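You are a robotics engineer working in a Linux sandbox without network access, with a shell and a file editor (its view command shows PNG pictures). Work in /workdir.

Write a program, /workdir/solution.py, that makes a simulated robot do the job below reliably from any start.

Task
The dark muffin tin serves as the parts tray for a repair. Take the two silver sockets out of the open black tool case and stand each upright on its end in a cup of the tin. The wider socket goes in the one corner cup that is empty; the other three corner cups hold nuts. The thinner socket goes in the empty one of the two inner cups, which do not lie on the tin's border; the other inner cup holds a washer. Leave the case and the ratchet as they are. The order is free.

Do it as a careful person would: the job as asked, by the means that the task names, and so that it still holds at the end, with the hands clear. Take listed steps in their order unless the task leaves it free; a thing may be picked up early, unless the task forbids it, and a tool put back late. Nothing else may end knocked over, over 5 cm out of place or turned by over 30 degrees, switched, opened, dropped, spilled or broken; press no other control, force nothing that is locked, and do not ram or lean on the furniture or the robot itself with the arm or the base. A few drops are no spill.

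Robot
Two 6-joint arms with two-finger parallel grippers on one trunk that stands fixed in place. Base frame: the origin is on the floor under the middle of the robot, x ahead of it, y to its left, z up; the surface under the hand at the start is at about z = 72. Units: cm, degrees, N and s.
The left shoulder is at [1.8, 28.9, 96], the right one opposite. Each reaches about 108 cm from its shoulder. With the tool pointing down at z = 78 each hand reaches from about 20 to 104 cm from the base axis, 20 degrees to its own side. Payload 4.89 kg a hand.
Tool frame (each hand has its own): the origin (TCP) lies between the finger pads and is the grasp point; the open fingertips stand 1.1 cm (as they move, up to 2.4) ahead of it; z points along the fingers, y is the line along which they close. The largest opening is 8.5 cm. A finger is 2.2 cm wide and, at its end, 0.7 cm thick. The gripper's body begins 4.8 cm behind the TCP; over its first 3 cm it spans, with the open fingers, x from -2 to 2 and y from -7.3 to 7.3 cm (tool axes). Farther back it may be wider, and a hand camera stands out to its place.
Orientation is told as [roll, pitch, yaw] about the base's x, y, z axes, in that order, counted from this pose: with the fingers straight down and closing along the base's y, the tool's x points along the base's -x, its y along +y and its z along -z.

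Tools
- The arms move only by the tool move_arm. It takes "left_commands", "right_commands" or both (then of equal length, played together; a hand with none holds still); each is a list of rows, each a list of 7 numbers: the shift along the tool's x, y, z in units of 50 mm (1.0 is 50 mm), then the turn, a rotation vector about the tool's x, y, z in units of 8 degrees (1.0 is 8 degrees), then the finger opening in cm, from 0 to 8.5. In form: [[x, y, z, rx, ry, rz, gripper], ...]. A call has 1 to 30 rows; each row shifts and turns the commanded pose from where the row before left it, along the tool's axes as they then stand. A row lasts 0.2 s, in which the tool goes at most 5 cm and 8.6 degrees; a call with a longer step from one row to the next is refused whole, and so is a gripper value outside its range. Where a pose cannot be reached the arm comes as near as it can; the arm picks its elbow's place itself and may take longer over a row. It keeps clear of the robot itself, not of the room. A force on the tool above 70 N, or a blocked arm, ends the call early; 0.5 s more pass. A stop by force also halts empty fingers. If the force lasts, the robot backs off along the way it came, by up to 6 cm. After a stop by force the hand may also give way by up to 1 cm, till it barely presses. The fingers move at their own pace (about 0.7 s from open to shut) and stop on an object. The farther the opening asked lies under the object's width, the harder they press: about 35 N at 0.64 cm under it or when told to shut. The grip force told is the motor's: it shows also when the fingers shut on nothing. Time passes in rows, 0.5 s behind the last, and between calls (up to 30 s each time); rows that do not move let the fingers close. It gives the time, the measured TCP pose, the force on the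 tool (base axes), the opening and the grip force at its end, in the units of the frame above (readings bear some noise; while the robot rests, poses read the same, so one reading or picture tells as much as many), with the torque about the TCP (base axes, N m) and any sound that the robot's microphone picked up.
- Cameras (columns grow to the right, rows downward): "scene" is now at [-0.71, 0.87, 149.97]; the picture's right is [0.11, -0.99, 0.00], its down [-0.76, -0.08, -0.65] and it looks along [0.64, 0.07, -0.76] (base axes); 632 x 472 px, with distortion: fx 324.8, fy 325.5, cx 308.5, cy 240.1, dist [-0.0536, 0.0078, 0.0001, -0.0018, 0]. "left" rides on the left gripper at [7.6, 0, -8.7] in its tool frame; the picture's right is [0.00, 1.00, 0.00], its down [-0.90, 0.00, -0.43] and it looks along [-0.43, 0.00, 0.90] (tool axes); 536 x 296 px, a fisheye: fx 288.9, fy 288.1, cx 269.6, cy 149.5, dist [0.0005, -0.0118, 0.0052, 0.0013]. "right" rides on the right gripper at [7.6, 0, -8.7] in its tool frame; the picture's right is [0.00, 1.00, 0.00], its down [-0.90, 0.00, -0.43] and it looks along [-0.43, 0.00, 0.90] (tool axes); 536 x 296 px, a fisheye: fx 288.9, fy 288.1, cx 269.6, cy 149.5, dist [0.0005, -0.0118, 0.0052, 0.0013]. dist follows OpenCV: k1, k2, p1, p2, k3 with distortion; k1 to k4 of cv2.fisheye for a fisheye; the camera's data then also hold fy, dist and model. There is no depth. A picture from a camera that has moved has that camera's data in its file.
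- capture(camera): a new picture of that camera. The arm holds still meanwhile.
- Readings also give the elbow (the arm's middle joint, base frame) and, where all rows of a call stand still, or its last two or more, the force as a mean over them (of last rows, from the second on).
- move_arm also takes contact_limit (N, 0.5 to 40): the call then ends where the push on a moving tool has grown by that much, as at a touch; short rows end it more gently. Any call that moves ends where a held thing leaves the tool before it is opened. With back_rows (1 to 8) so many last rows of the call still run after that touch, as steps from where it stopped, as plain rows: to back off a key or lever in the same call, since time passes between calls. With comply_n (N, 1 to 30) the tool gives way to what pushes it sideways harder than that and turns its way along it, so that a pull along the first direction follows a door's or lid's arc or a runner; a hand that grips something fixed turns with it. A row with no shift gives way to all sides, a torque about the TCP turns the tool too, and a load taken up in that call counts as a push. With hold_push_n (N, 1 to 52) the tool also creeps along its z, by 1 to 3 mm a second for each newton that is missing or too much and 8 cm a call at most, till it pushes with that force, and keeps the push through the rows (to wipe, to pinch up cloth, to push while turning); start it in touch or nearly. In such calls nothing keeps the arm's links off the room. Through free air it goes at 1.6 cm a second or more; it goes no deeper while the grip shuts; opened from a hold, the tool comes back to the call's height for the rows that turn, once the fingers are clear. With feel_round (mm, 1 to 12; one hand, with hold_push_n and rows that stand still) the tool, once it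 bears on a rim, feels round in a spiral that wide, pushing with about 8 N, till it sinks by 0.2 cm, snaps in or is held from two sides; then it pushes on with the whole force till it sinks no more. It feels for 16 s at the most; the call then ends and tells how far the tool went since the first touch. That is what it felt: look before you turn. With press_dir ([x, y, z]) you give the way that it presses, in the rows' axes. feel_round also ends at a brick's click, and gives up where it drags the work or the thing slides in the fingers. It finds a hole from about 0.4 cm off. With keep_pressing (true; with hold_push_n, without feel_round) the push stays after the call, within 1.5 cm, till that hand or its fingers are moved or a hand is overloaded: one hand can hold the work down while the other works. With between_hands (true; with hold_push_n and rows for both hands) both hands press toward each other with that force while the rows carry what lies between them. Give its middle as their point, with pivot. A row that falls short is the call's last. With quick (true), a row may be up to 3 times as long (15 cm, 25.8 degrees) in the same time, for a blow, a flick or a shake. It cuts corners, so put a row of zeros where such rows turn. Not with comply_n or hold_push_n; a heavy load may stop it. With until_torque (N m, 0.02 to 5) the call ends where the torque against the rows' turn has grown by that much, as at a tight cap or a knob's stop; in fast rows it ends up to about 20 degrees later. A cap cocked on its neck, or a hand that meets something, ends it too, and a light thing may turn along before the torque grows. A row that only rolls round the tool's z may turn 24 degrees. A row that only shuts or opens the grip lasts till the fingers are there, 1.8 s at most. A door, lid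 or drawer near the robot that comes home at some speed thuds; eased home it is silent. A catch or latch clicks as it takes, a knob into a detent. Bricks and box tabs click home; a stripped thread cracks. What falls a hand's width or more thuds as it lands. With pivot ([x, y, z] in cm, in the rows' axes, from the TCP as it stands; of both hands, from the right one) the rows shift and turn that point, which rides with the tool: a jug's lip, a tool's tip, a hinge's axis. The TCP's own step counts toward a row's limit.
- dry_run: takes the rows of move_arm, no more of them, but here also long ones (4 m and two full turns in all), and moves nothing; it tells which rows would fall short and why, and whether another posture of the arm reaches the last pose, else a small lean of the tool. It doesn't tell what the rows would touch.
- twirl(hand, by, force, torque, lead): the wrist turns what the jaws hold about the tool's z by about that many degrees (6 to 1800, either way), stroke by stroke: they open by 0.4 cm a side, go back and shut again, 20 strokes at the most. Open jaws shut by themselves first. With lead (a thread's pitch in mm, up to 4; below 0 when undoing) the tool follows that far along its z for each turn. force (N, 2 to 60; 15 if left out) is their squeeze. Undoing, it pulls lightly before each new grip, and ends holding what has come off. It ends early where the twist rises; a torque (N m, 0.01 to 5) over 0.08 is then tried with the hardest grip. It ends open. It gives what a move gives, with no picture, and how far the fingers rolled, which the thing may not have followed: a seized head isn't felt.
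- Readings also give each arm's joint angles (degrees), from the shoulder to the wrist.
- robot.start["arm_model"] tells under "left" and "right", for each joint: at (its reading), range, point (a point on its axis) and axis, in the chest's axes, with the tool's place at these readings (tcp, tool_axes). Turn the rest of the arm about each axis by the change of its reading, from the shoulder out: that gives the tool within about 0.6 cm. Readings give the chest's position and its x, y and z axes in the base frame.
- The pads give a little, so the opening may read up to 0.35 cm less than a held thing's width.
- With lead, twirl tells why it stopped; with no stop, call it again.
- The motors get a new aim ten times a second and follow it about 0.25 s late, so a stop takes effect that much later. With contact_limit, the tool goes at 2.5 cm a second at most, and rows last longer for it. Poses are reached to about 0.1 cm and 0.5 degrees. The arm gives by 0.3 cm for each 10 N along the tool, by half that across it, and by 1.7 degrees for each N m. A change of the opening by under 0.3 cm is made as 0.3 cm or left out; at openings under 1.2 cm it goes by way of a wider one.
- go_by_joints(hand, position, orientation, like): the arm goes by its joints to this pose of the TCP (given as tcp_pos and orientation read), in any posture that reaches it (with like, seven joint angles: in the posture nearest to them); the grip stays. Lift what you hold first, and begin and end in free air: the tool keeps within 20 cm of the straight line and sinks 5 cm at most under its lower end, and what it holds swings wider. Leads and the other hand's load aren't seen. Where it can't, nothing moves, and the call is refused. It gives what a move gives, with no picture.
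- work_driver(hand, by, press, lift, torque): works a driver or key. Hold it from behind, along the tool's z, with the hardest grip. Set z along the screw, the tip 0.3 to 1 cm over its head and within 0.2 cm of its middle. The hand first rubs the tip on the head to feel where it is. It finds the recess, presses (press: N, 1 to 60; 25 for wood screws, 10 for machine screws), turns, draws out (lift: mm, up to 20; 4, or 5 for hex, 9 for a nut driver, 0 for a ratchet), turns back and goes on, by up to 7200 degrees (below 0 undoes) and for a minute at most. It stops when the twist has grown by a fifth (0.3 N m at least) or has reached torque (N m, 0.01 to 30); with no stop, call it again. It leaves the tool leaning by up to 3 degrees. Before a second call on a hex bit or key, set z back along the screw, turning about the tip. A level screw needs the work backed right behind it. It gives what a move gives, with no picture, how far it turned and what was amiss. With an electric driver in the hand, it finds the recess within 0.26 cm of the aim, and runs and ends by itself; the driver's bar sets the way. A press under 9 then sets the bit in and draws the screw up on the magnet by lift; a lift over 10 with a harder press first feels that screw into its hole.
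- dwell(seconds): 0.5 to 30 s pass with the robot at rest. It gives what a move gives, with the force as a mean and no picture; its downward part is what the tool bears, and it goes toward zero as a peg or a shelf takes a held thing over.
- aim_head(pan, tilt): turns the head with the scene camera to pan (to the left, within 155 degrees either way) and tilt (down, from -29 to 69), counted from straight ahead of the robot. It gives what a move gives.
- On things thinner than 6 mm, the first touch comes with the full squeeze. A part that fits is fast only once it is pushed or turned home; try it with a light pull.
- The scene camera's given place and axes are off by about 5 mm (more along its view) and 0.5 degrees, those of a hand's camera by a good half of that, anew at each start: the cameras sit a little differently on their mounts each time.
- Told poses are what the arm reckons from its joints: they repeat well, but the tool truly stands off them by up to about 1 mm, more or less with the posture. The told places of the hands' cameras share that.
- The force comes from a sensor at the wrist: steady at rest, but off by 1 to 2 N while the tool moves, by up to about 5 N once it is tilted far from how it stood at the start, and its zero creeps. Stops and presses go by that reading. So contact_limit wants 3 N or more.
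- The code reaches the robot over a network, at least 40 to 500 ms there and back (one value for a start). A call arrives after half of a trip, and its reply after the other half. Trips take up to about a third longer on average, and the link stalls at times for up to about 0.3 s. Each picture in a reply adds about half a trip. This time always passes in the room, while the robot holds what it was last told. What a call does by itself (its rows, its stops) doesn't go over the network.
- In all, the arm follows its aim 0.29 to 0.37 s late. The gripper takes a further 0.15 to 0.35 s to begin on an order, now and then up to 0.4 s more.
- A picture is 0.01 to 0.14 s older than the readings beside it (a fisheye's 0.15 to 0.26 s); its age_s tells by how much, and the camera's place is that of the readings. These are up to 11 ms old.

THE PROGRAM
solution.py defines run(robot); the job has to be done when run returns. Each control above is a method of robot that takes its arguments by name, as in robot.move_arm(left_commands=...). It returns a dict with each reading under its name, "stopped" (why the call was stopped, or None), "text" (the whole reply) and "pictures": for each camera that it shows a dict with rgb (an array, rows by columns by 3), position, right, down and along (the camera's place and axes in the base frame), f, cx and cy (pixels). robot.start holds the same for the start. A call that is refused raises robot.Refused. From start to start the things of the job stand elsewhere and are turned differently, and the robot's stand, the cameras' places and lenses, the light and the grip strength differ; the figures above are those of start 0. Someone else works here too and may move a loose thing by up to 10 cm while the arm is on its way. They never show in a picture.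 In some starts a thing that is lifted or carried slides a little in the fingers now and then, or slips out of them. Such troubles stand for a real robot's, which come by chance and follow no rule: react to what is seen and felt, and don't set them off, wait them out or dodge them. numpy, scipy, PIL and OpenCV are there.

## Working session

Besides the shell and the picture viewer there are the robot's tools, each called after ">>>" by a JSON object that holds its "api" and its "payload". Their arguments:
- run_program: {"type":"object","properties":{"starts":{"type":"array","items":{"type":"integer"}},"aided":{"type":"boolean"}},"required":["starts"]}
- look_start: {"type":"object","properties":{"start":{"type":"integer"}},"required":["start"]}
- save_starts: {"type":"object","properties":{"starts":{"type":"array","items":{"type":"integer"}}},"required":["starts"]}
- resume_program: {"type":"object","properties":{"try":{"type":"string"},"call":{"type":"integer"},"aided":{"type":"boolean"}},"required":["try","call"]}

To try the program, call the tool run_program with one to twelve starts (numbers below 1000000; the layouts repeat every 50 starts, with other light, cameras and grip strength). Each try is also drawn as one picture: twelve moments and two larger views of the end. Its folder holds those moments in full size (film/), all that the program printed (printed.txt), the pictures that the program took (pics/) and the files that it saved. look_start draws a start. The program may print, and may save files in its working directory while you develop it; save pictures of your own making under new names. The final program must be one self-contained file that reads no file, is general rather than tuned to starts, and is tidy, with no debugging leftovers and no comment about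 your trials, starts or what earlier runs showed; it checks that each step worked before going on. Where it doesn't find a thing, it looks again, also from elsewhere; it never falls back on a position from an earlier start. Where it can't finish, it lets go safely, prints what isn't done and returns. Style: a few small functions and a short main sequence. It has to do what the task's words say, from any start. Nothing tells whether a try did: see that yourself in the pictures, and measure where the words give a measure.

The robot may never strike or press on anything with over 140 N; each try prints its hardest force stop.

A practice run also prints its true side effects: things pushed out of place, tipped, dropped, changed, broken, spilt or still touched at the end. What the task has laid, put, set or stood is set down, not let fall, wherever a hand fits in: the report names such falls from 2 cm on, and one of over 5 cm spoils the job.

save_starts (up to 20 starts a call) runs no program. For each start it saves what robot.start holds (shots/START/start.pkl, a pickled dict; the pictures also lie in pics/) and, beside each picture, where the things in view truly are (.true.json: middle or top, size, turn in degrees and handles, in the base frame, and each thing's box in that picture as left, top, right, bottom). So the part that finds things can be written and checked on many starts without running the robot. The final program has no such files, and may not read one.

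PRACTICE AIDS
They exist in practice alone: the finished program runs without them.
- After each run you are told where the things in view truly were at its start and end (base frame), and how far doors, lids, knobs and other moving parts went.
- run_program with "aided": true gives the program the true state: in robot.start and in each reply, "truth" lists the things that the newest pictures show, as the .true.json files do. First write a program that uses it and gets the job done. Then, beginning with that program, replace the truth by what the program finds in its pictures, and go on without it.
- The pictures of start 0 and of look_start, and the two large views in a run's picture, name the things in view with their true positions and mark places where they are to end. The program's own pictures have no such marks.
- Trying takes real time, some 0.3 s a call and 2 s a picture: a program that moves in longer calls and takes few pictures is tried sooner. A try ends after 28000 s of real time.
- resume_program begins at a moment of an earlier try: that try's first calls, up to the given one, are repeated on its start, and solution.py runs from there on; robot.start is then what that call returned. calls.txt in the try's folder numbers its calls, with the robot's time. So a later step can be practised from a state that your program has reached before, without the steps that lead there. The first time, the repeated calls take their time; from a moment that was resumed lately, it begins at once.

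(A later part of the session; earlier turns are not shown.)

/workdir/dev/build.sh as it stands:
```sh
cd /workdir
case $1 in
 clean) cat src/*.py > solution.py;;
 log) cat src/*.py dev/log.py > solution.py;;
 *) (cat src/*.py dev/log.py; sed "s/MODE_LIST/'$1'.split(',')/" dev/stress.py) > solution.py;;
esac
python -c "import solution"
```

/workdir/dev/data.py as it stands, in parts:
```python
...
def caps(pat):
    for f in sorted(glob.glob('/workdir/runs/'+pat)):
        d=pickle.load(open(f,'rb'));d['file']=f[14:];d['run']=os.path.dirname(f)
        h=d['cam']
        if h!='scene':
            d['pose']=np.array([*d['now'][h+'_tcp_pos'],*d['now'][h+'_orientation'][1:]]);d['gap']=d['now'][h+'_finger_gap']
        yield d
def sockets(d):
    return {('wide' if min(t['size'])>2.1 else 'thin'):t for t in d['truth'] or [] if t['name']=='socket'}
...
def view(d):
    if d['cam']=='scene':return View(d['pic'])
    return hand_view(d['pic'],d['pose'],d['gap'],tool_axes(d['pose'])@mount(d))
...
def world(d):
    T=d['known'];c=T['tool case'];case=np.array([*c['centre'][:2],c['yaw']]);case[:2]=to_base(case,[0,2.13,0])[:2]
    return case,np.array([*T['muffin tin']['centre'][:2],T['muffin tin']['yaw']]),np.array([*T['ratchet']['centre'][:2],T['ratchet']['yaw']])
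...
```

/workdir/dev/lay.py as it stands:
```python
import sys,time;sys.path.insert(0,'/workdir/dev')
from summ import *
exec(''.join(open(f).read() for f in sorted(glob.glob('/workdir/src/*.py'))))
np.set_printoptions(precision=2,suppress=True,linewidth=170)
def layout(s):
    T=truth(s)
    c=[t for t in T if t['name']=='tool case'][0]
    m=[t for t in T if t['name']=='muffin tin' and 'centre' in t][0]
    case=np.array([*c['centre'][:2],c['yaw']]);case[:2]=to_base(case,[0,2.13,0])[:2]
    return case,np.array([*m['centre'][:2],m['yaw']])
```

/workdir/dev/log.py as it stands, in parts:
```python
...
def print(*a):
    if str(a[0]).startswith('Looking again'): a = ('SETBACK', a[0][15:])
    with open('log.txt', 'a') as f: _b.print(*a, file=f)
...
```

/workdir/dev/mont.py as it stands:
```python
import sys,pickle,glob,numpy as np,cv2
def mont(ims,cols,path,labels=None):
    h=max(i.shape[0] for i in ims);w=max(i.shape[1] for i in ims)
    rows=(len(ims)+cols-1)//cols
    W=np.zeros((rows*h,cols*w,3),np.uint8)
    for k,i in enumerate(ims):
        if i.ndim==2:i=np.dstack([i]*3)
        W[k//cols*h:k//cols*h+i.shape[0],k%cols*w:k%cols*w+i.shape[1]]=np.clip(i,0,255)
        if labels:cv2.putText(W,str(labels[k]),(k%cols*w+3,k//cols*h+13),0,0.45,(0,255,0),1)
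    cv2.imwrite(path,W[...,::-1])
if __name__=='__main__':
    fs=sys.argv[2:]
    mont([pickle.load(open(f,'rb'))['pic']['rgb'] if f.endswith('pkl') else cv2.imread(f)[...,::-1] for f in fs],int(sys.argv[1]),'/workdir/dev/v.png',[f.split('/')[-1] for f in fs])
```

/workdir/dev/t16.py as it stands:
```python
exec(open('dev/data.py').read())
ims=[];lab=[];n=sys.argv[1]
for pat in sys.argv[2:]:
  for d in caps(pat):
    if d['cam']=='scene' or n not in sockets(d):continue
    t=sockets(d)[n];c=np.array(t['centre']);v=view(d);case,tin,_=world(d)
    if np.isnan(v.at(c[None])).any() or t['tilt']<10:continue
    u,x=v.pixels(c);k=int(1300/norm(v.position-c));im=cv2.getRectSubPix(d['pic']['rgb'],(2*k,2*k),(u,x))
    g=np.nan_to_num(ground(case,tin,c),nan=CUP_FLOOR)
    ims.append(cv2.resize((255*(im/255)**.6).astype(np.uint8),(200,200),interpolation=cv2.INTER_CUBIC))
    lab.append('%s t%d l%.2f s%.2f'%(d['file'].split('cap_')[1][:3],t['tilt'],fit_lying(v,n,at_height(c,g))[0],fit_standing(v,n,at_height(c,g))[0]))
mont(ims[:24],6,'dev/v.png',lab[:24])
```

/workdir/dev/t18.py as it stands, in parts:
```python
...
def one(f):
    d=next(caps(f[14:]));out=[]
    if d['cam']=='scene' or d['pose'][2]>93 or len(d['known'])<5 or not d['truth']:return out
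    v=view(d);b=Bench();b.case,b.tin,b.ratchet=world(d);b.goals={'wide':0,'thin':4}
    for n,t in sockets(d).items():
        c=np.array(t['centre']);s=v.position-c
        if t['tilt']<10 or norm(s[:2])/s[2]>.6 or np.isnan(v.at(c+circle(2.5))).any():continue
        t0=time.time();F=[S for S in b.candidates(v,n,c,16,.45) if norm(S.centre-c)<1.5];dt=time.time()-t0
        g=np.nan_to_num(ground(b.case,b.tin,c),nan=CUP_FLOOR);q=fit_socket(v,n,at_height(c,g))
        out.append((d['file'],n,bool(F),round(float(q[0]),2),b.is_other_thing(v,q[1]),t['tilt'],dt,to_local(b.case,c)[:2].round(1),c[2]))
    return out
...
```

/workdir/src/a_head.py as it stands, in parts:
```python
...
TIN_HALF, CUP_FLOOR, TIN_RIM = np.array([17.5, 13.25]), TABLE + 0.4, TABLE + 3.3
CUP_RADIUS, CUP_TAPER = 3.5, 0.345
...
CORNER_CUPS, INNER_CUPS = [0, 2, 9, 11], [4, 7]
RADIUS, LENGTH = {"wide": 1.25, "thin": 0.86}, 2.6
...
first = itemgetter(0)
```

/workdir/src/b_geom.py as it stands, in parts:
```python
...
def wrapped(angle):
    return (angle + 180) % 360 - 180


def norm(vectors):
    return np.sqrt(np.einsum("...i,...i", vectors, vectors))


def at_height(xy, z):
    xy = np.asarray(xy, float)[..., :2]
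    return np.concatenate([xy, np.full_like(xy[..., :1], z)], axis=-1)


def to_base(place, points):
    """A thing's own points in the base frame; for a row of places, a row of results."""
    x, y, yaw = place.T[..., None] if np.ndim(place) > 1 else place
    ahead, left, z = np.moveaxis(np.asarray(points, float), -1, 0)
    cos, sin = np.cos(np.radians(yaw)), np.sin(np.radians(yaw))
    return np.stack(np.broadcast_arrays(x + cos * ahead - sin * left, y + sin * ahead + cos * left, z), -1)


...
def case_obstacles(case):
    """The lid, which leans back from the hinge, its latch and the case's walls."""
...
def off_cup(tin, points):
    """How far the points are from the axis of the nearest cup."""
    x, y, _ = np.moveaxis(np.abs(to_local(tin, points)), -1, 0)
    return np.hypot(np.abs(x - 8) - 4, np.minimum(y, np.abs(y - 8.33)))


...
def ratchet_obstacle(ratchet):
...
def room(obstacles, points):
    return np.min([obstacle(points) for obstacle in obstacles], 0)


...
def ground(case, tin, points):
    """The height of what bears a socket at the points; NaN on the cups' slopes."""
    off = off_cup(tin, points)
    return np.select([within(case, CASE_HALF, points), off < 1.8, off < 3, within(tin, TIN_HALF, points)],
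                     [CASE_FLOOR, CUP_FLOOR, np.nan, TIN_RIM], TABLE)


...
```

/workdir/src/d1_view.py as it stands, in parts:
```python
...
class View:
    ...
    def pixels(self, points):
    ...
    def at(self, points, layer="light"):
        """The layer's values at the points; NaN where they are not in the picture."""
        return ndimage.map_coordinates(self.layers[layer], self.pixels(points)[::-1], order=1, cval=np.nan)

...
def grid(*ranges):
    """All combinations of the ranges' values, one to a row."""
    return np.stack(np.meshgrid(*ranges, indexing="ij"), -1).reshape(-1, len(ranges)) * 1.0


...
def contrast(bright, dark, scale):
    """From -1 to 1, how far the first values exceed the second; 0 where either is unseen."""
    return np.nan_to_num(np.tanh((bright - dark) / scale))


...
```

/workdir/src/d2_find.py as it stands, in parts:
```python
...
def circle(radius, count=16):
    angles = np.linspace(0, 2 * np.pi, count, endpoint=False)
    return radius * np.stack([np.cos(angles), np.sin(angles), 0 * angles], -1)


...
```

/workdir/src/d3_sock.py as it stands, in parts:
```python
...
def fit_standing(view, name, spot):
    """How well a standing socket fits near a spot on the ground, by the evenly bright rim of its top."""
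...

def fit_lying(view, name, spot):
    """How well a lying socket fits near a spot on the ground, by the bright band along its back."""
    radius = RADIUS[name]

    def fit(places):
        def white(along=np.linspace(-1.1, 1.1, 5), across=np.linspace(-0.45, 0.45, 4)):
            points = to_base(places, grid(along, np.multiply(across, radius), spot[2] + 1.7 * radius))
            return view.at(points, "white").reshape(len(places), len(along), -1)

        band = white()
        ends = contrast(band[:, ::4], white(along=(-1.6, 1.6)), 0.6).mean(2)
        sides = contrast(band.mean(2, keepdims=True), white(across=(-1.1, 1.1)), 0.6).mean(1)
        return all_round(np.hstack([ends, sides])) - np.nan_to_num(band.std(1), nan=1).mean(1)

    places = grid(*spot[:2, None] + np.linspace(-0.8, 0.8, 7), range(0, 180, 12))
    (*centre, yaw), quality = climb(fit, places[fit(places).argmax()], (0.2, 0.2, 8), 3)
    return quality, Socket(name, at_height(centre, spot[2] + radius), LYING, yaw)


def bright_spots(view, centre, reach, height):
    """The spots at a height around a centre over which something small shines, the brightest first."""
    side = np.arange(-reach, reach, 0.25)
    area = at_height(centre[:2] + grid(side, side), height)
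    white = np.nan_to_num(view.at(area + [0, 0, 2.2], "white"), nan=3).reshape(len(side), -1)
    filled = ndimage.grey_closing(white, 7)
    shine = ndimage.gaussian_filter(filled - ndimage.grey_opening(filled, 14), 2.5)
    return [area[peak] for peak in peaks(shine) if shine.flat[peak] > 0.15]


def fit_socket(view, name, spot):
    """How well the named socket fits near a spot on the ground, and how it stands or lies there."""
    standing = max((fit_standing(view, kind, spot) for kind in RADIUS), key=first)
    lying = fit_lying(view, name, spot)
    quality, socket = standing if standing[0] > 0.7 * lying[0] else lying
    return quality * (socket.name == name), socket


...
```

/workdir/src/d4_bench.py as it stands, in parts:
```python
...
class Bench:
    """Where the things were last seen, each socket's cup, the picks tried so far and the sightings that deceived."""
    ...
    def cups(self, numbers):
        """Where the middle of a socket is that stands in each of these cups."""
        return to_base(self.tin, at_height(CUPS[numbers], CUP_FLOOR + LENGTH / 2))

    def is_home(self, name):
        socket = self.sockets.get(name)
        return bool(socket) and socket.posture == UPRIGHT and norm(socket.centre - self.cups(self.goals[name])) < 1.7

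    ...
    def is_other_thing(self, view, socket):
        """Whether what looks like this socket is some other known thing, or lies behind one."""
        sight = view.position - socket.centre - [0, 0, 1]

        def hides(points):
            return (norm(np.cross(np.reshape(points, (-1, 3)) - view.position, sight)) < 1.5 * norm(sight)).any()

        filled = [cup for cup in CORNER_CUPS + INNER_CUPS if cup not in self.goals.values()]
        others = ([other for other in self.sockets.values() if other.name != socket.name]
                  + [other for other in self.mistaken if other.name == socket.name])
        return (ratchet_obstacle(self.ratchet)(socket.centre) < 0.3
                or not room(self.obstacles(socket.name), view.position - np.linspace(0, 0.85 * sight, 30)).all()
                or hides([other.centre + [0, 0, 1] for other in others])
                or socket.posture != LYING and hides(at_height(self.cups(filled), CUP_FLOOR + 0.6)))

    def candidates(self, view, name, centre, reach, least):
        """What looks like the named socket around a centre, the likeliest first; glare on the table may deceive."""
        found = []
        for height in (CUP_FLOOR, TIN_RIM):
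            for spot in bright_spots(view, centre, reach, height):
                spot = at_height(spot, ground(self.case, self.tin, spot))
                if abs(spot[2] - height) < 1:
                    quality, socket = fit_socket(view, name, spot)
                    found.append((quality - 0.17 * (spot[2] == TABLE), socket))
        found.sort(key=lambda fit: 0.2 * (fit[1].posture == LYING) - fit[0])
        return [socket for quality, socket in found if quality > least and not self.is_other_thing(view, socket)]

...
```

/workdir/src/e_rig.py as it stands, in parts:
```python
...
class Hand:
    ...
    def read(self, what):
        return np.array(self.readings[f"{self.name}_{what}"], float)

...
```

```bash
cd /workdir && python dev/t16.py thin '016_start70/cap_0[4-9]*examine*' '016_start70/cap_1*examine*' '019_start104/cap_04[0-5]*' '021_start119/cap_026*' '019_start104/cap_055*' '020_start109/cap_051*'; grep -n "TRUTH thin\|^DROP\|left the tool" runs/016_start70/log.txt | cut -c1-120 | head -20
```

```text
55:DROP wide tin [ 33.18 -10.22  73.6 ] [-12.13  -7.74] 90
60:DROP failed the thin socket is not where it should be
90:      TRUTH thin [86.5, 22.9, 80.6] -103.0 tilt 1
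92:      TRUTH thin [69.6, -21.2, 76.7] -3.0 tilt 40
94:      TRUTH thin [69.8, -20.1, 73.2] -2.0 tilt 90
97:DROP thin cup [39.68 -1.11 73.2 ] [-3.86 -0.2 ] 90
183:    385.2 ['pick_up', 'take', 'rise'] l 9 [83.03, 17.2, 80.04] [0.1, 50.0, -111.0] F [-0.6, 0.8, 1.8] gap 1.33 0.0 [
239:      TRUTH thin [69.8, -19.8, 79.5] -2.0 tilt 90
240:    498.0 ['move_on', 'travel'] l 13 [76.7, -0.47, 81.77] [-0.2, 22.3, -104.4] F [-0.1, 0.1, 1.4] gap 1.04 0.0 ['sto
241:      TRUTH thin [77.1, -0.4, 72.8] 169.0 tilt 90
242:SETBACK the left hand did not arrive (stopped in row 6 (left hand): the held thing left the tool; the commanded pose
344:    725.9 ['move_on', 'travel'] l 10 [84.37, 18.85, 82.51] [-0.2, -10.1, -32.0] F [0.0, 1.4, 0.5] gap 1.96 0.2 ['sto
346:SETBACK the left hand did not arrive (stopped in row 4 (left hand): the held thing left the tool; the commanded pose
513:    1073.3 ['pick_up', 'take', 'rise'] l 9 [85.97, 20.18, 82.27] [-0.3, -0.1, -16.0] F [0.4, 1.0, 0.2] gap 1.52 0.1 
696:    1441.3 ['move_on', 'travel'] l 5 [81.72, 13.55, 82.57] [0.3, -19.8, -0.3] F [0.9, 1.9, 1.7] gap 1.52 0.0 ['stopp
698:SETBACK the left hand did not arrive (stopped in row 5 (left hand): the held thing left the tool; the commanded pose
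```

View /workdir/dev/v.png

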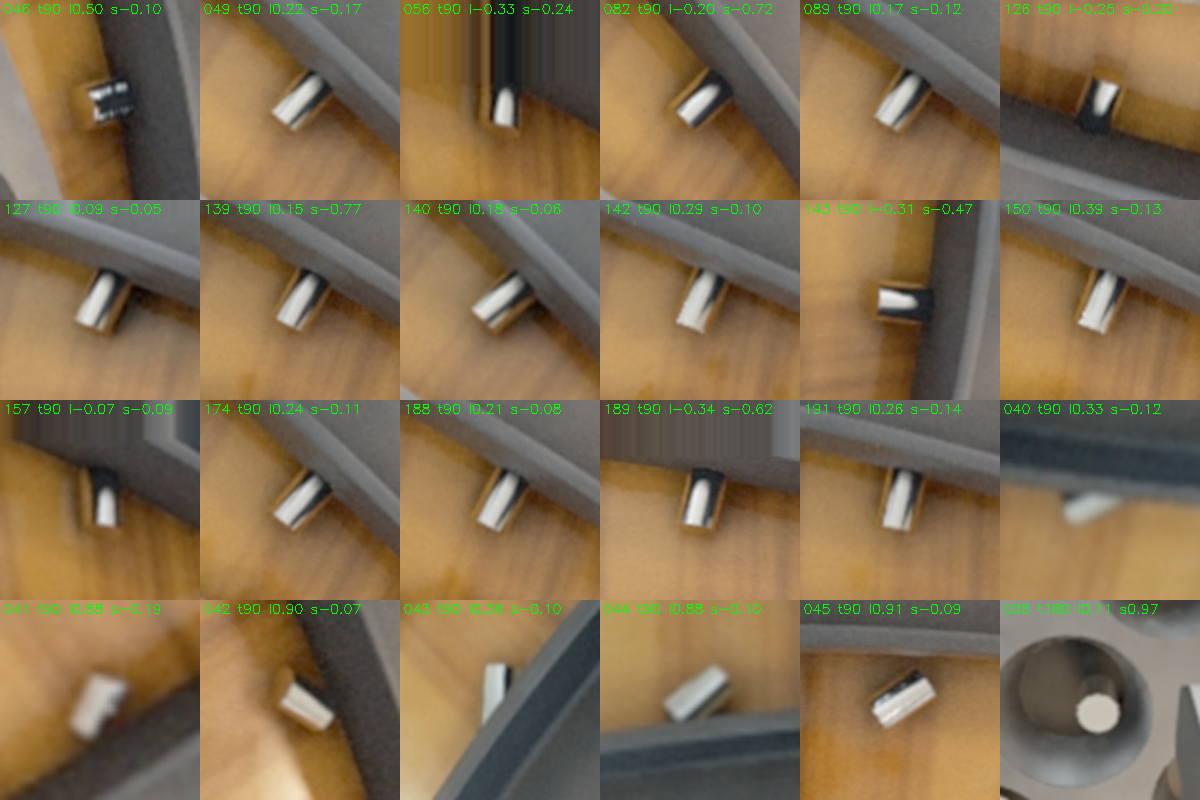

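```bash
cd /workdir && cp -r src /tmp/src_021 && python - <<'E'
def sub(f,a,b):
    s=open(f).read();assert s.count(a)==1,(f,a,s.count(a));open(f,'w').write(s.replace(a,b))
sub('src/d3_sock.py','''def fit_lying(view, name, spot):
    """How well a lying socket fits near a spot on the ground, by the bright band along its back."""
    radius = RADIUS[name]

    def fit(places):
        def white(along=np.linspace(-1.1, 1.1, 5), across=np.linspace(-0.45, 0.45, 4)):
            points = to_base(places, grid(along, np.multiply(across, radius), spot[2] + 1.7 * radius))
            return view.at(points, "white").reshape(len(places), len(along), -1)

        band = white()
        ends = contrast(band[:, ::4], white(along=(-1.6, 1.6)), 0.6).mean(2)
''','''def fit_lying(view, name, spot, share=1):
    """How well a lying socket fits near a spot on the ground, by a bright band along this share of its back."""
    radius = RADIUS[name]

    def fit(places):
        def white(along=np.linspace(-1.1, 1.1, 5), across=np.linspace(-0.45, 0.45, 4)):
            points = grid(along, across, 1.7) * [share, radius, radius] + [0, 0, spot[2]]
            return view.at(to_base(places, points), "white").reshape(len(places), len(along), -1)

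        band = white()
        ends = contrast(band[:, ::4], white(along=(-1.6, 1.6)), 0.6).mean(2)
''')
E
cat > dev/t19.py <<'E'
exec(open('dev/data.py').read())
for pat in ('016_start70/cap_0[4-9]*examine*','016_start70/cap_1*examine*','020_start109/cap_10[6-9]*','020_start109/cap_1[12]*'):
  for d in caps(pat):
    if d['cam']=='scene' or 'thin' not in sockets(d):continue
    t=sockets(d)['thin'];c=np.array(t['centre']);v=view(d);case,tin,_=world(d)
    if np.isnan(v.at(c+circle(2))).any():continue
    g=np.nan_to_num(ground(case,tin,c),nan=CUP_FLOOR);o=''
    for sh in (1,.8,.65,.5):
        q,S=fit_lying(v,'thin',at_height(c,g),sh);o+=' | %.2f e%.1f y%3.0f'%(q,norm((S.centre-c)[:2]),wrapped(2*(S.yaw-t['yaw']-90))/2)
    print(d['file'][4:20],o)
E
python dev/t19.py
```

```text
start70/cap_046_  | 0.50 e0.2 y -1 | 0.39 e0.0 y  1 | 0.31 e0.6 y 51 | 0.36 e0.8 y 79
start70/cap_049_  | 0.22 e0.3 y -4 | 0.67 e0.3 y  2 | 0.54 e0.4 y  1 | 0.46 e0.7 y-20
start70/cap_082_  | -0.20 e0.3 y -5 | 0.58 e0.4 y  0 | 0.65 e0.5 y -1 | 0.50 e0.5 y  0
start70/cap_089_  | 0.17 e0.3 y -5 | 0.69 e0.3 y  0 | 0.58 e0.3 y  0 | 0.43 e0.6 y  0
start70/cap_126_  | -0.25 e0.3 y  8 | 0.12 e0.6 y  2 | 0.47 e0.5 y  2 | 0.51 e0.5 y  7
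start70/cap_127_  | 0.09 e0.3 y -1 | 0.80 e0.4 y  2 | 0.65 e0.4 y -1 | 0.41 e0.6 y -1
start70/cap_139_  | 0.15 e0.3 y -4 | 0.72 e0.3 y -1 | 0.62 e0.3 y -1 | 0.45 e0.7 y-12
start70/cap_140_  | 0.18 e0.3 y -5 | 0.64 e0.3 y  2 | 0.59 e0.4 y  1 | 0.51 e0.7 y-27
start70/cap_142_  | 0.29 e0.3 y 15 | 0.74 e0.3 y -3 | 0.54 e0.3 y -2 | 0.46 e0.7 y-11
start70/cap_143_  | -0.31 e0.4 y -5 | 0.26 e0.5 y -3 | 0.57 e0.5 y -7 | 0.56 e0.5 y  4
start70/cap_150_  | 0.39 e0.3 y -8 | 0.74 e0.3 y -4 | 0.50 e0.4 y -4 | 0.48 e0.7 y-13
start70/cap_157_  | -0.07 e0.8 y-25 | 0.33 e0.8 y-18 | 0.59 e0.7 y-13 | 0.66 e0.7 y -2
start70/cap_174_  | 0.24 e0.2 y -5 | 0.66 e0.3 y -3 | 0.60 e0.4 y -1 | 0.41 e0.7 y-14
start70/cap_188_  | 0.21 e0.3 y  8 | 0.74 e0.4 y -2 | 0.60 e0.4 y -1 | 0.44 e0.7 y  0
start70/cap_189_  | -0.34 e1.1 y-58 | 0.61 e0.4 y -2 | 0.71 e0.5 y -3 | 0.46 e0.6 y  0
start70/cap_191_  | 0.26 e0.3 y -5 | 0.69 e0.3 y -3 | 0.58 e0.3 y -4 | 0.44 e0.6 y  0
start109/cap_106  | 0.19 e0.5 y 45 | 0.54 e0.6 y 64 | 0.60 e0.7 y 67 | 0.32 e0.6 y -8
start109/cap_107  | 0.31 e0.9 y-67 | 0.42 e0.4 y-88 | 0.30 e0.5 y 86 | 0.24 e0.1 y-83
start109/cap_111  | 0.62 e0.4 y 68 | 0.60 e0.5 y 80 | 0.35 e0.2 y 69 | 0.44 e0.1 y 71
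start109/cap_112  | 0.18 e0.5 y-87 | 0.71 e0.4 y 65 | 0.63 e0.4 y 67 | 0.33 e0.8 y 29
start109/cap_114  | 0.25 e0.7 y 87 | 0.62 e0.6 y 56 | 0.59 e0.7 y 55 | 0.30 e0.4 y 61
start109/cap_122  | 0.40 e0.1 y-87 | 0.38 e0.4 y 82 | 0.41 e0.5 y 77 | 0.39 e0.3 y-33
start109/cap_123  | 0.11 e0.7 y 53 | 0.16 e0.4 y-80 | 0.30 e1.0 y-55 | 0.31 e1.0 y-31
start109/cap_124  | 0.29 e0.4 y 76 | 0.67 e0.3 y 61 | 0.50 e0.4 y 60 | 0.47 e0.4 y 64
```

```bash
cd /workdir && python - <<'E'
def sub(f,a,b):
    s=open(f).read();assert s.count(a)==1,(f,a,s.count(a));open(f,'w').write(s.replace(a,b))
sub('src/d3_sock.py','''def bright_spots(view, centre, reach, height):
    """The spots at a height around a centre over which something small shines, the brightest first."""
    side = np.arange(-reach, reach, 0.25)
    area = at_height(centre[:2] + grid(side, side), height)
    white = np.nan_to_num(view.at(area + [0, 0, 2.2], "white"), nan=3).reshape(len(side), -1)
    filled = ndimage.grey_closing(white, 7)
''','''def bright_spots(view, centre, reach, height, ratchet):
    """The spots at a height around a centre over which something small shines, the brightest first."""
    side = np.arange(-reach, reach, 0.25)
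    area = at_height(centre[:2] + grid(side, side), height)
    white = np.nan_to_num(view.at(area + [0, 0, 2.2], "white"), nan=3)
    white[ratchet_obstacle(ratchet)(area) < 0.1] = np.percentile(white, 40)
    filled = ndimage.grey_closing(white.reshape(len(side), -1), 7)
''')
sub('src/d3_sock.py','''def fit_socket(view, name, spot):
    """How well the named socket fits near a spot on the ground, and how it stands or lies there."""
    standing = max((fit_standing(view, kind, spot) for kind in RADIUS), key=first)
    lying = fit_lying(view, name, spot)
    quality, socket = standing if standing[0] > 0.7 * lying[0] else lying
''','''def fit_socket(view, name, spot, by_wall):
    """How well the named socket fits near a spot on the ground, and how it stands or lies there.

    One that points at a wall, or leans on it, mirrors the wall and so looks shorter.
    """
    standing = max((fit_standing(view, kind, spot) for kind in RADIUS), key=first)
    lying = max((fit_lying(view, name, spot, share) for share in ((1, 0.75) if by_wall else (1,))), key=first)
    quality, socket = standing if standing[0] > 0.7 * lying[0] else lying
''')
sub('src/d4_bench.py','''            for spot in bright_spots(view, centre, reach, height):
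                spot = at_height(spot, ground(self.case, self.tin, spot))
                if abs(spot[2] - height) < 1:
                    quality, socket = fit_socket(view, name, spot)
''','''            for spot in bright_spots(view, centre, reach, height, self.ratchet):
                spot = at_height(spot, ground(self.case, self.tin, spot))
                if abs(spot[2] - height) < 1:
                    by_wall = spot[2] == CUP_FLOOR or room(case_obstacles(self.case), spot) < 2.2
                    quality, socket = fit_socket(view, name, spot, by_wall)
''')
sub('src/b_geom.py','off < 1.8, off < 3,','off < 2.3, off < 3,')
sub('dev/t18.py',"q=fit_socket(v,n,at_height(c,g))","q=fit_socket(v,n,at_height(c,g),True)")
E
cat > dev/t20.py <<'E'
exec(open('dev/data.py').read())
# phantoms in close views
import multiprocessing as mp
def crop(d,v,c):
    u,x=v.pixels(c);k=int(900/norm(v.position-c));im=cv2.getRectSubPix(d['pic']['rgb'],(2*k,2*k),(u,x))
    return cv2.resize((255*(im/255)**.6).astype(np.uint8),(130,130),interpolation=cv2.INTER_CUBIC)
def one(f):
    d=next(caps(f[14:]));out=[]
    if d['cam']=='scene' or d['pose'][2]>93 or len(d['known'])<5 or not d['truth']:return out
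    v=view(d);b=Bench();b.case,b.tin,b.ratchet=world(d);b.goals={'wide':0,'thin':4};al=v.axes[2];mid=v.position+al*(73-v.position[2])/al[2]
    Q={};real=fit_socket
    def spy(*a):
        q,S=real(*a);Q[id(S)]=(q,S);return q,S
    globals()['fit_socket']=spy
    for n in RADIUS:
        for S in b.candidates(v,n,mid,16,.45):
            if min(norm(S.centre-d['known'][k]['centre']) for k in RADIUS if k in d['known'])>2.5:
                out.append((Q[id(S)][0],S.posture[0]+n[0]+' %.0f'%S.centre[2],crop(d,v,S.centre)))
    globals()['fit_socket']=real
    return out+[None]
if __name__=='__main__':
    fs=sorted(f for p in sys.argv[2:] for f in glob.glob('/workdir/runs/'+p) if 'examine' in f or 'lookpast' in f)[::int(sys.argv[1])]
    R=sum(mp.Pool(2).map(one,fs,8),[]);P=sorted([r for r in R if r],key=lambda r:-r[0]);print(len(R)-len(P),'views',len(P),'phantoms')
    P=P[:48];mont([p[2] for p in P],12,'dev/v.png',['%.2f %s'%p[:2] for p in P])
E
export OMP_NUM_THREADS=1; python dev/t18.py '01[3-9]*/cap*' '02*/cap*'; python dev/t20.py 3 '01[3-9]*/cap*' '02*/cap*'
```

```text
395 missed 9 time 0.70
016_start70/cap_126_ thin False 0.27 False 90 [18.8  1.7] 72.8
016_start70/cap_143_ thin False 0.41 False 90 [18.8  1.7] 72.8
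019_start104/cap_043 thin False 0.52 False 90 [-19.5  -1. ] 72.8
020_start109/cap_051 thin False -0.07 False 180 [-4.2  5.6] 74.1
020_start109/cap_107 thin False 0.4 False 51 [-41.6  -7.7] 73.9
020_start112/cap_021 wide False 0.66 False 180 [-2.5  3.3] 74.1
020_start121/cap_017 wide False 0.1 False 180 [-5.9  4.3] 74.1
020_start121/cap_025 wide False 0.55 False 180 [-5.9  4.3] 74.1
021_start119/cap_026 thin False 0.97 False 180 [-11.  -35.3] 73.7
360 views 5 phantoms
```

View /workdir/dev/v.png

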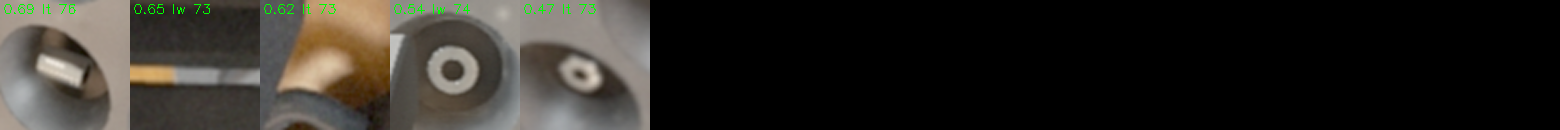

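```bash
cd /workdir && python - <<'E'
def sub(f,a,b):
    s=open(f).read();assert s.count(a)==1,(f,a,s.count(a));open(f,'w').write(s.replace(a,b))
sub('src/d4_bench.py','''                    by_wall = spot[2] == CUP_FLOOR or room(case_obstacles(self.case), spot) < 2.2
                    quality, socket = fit_socket(view, name, spot, by_wall)
''','''                    in_bare_cup = spot[2] == CUP_FLOOR and norm(self.small_parts() - spot).min() > CUP_RADIUS
                    by_wall = in_bare_cup or room(case_obstacles(self.case), spot) < 2.2
                    quality, socket = fit_socket(view, name, spot, by_wall)
''')
sub('src/d4_bench.py','''        filled = [cup for cup in CORNER_CUPS + INNER_CUPS if cup not in self.goals.values()]
''','')
sub('src/d4_bench.py','hides(at_height(self.cups(filled), CUP_FLOOR + 0.6)))','hides(self.small_parts()))')
sub('src/d4_bench.py','''    def is_home(self, name):''','''    def small_parts(self):
        """Where the nuts and the washer lie."""
        filled = [cup for cup in CORNER_CUPS + INNER_CUPS if cup not in self.goals.values()]
        return at_height(self.cups(filled), CUP_FLOOR + 0.6)

    def is_home(self, name):''')
E
cat > dev/t21.py <<'E'
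exec(open('dev/data.py').read())
d=next(caps('021_start119/cap_026*'));v=view(d);b=Bench();b.case,b.tin,b.ratchet=world(d);b.goals={'wide':0,'thin':4};c=np.array(sockets(d)['thin']['centre'])
for s in bright_spots(v,c,16,CUP_FLOOR,b.ratchet):
    if norm(s-c)<4:print(s-c,off_cup(b.tin,s),ground(b.case,b.tin,s),fit_socket(v,'thin',s,True))
print(v.position-c)
E
python dev/t21.py
```

```text
[ 1.5   1.75 -1.3 ] 3.5003571246374277 75.3 (np.float32(0.105463445), Socket(name='thin', centre=array([ 83.22, -18.02,  73.26]), posture='lying', yaw=np.float64(131.0)))
[ 3.   -1.75 -1.3 ] 4.135516896350443 75.3 (np.float32(0.19219509), Socket(name='thin', centre=array([ 84.34, -21.76,  73.26]), posture='lying', yaw=np.float64(35.0)))
[-4.98  7.32 22.12]
```

```bash
cd /workdir && sh dev/build.sh clean && awk 'length>120{print FILENAME": "FNR}' src/*.py; python -m pyflakes solution.py 2>&1 | head; cp solution.py /workdir/dev/clean_022.py; wc solution.py
```

```text
python3.13: No module named pyflakes
 1087  6530 53295 solution.py
```

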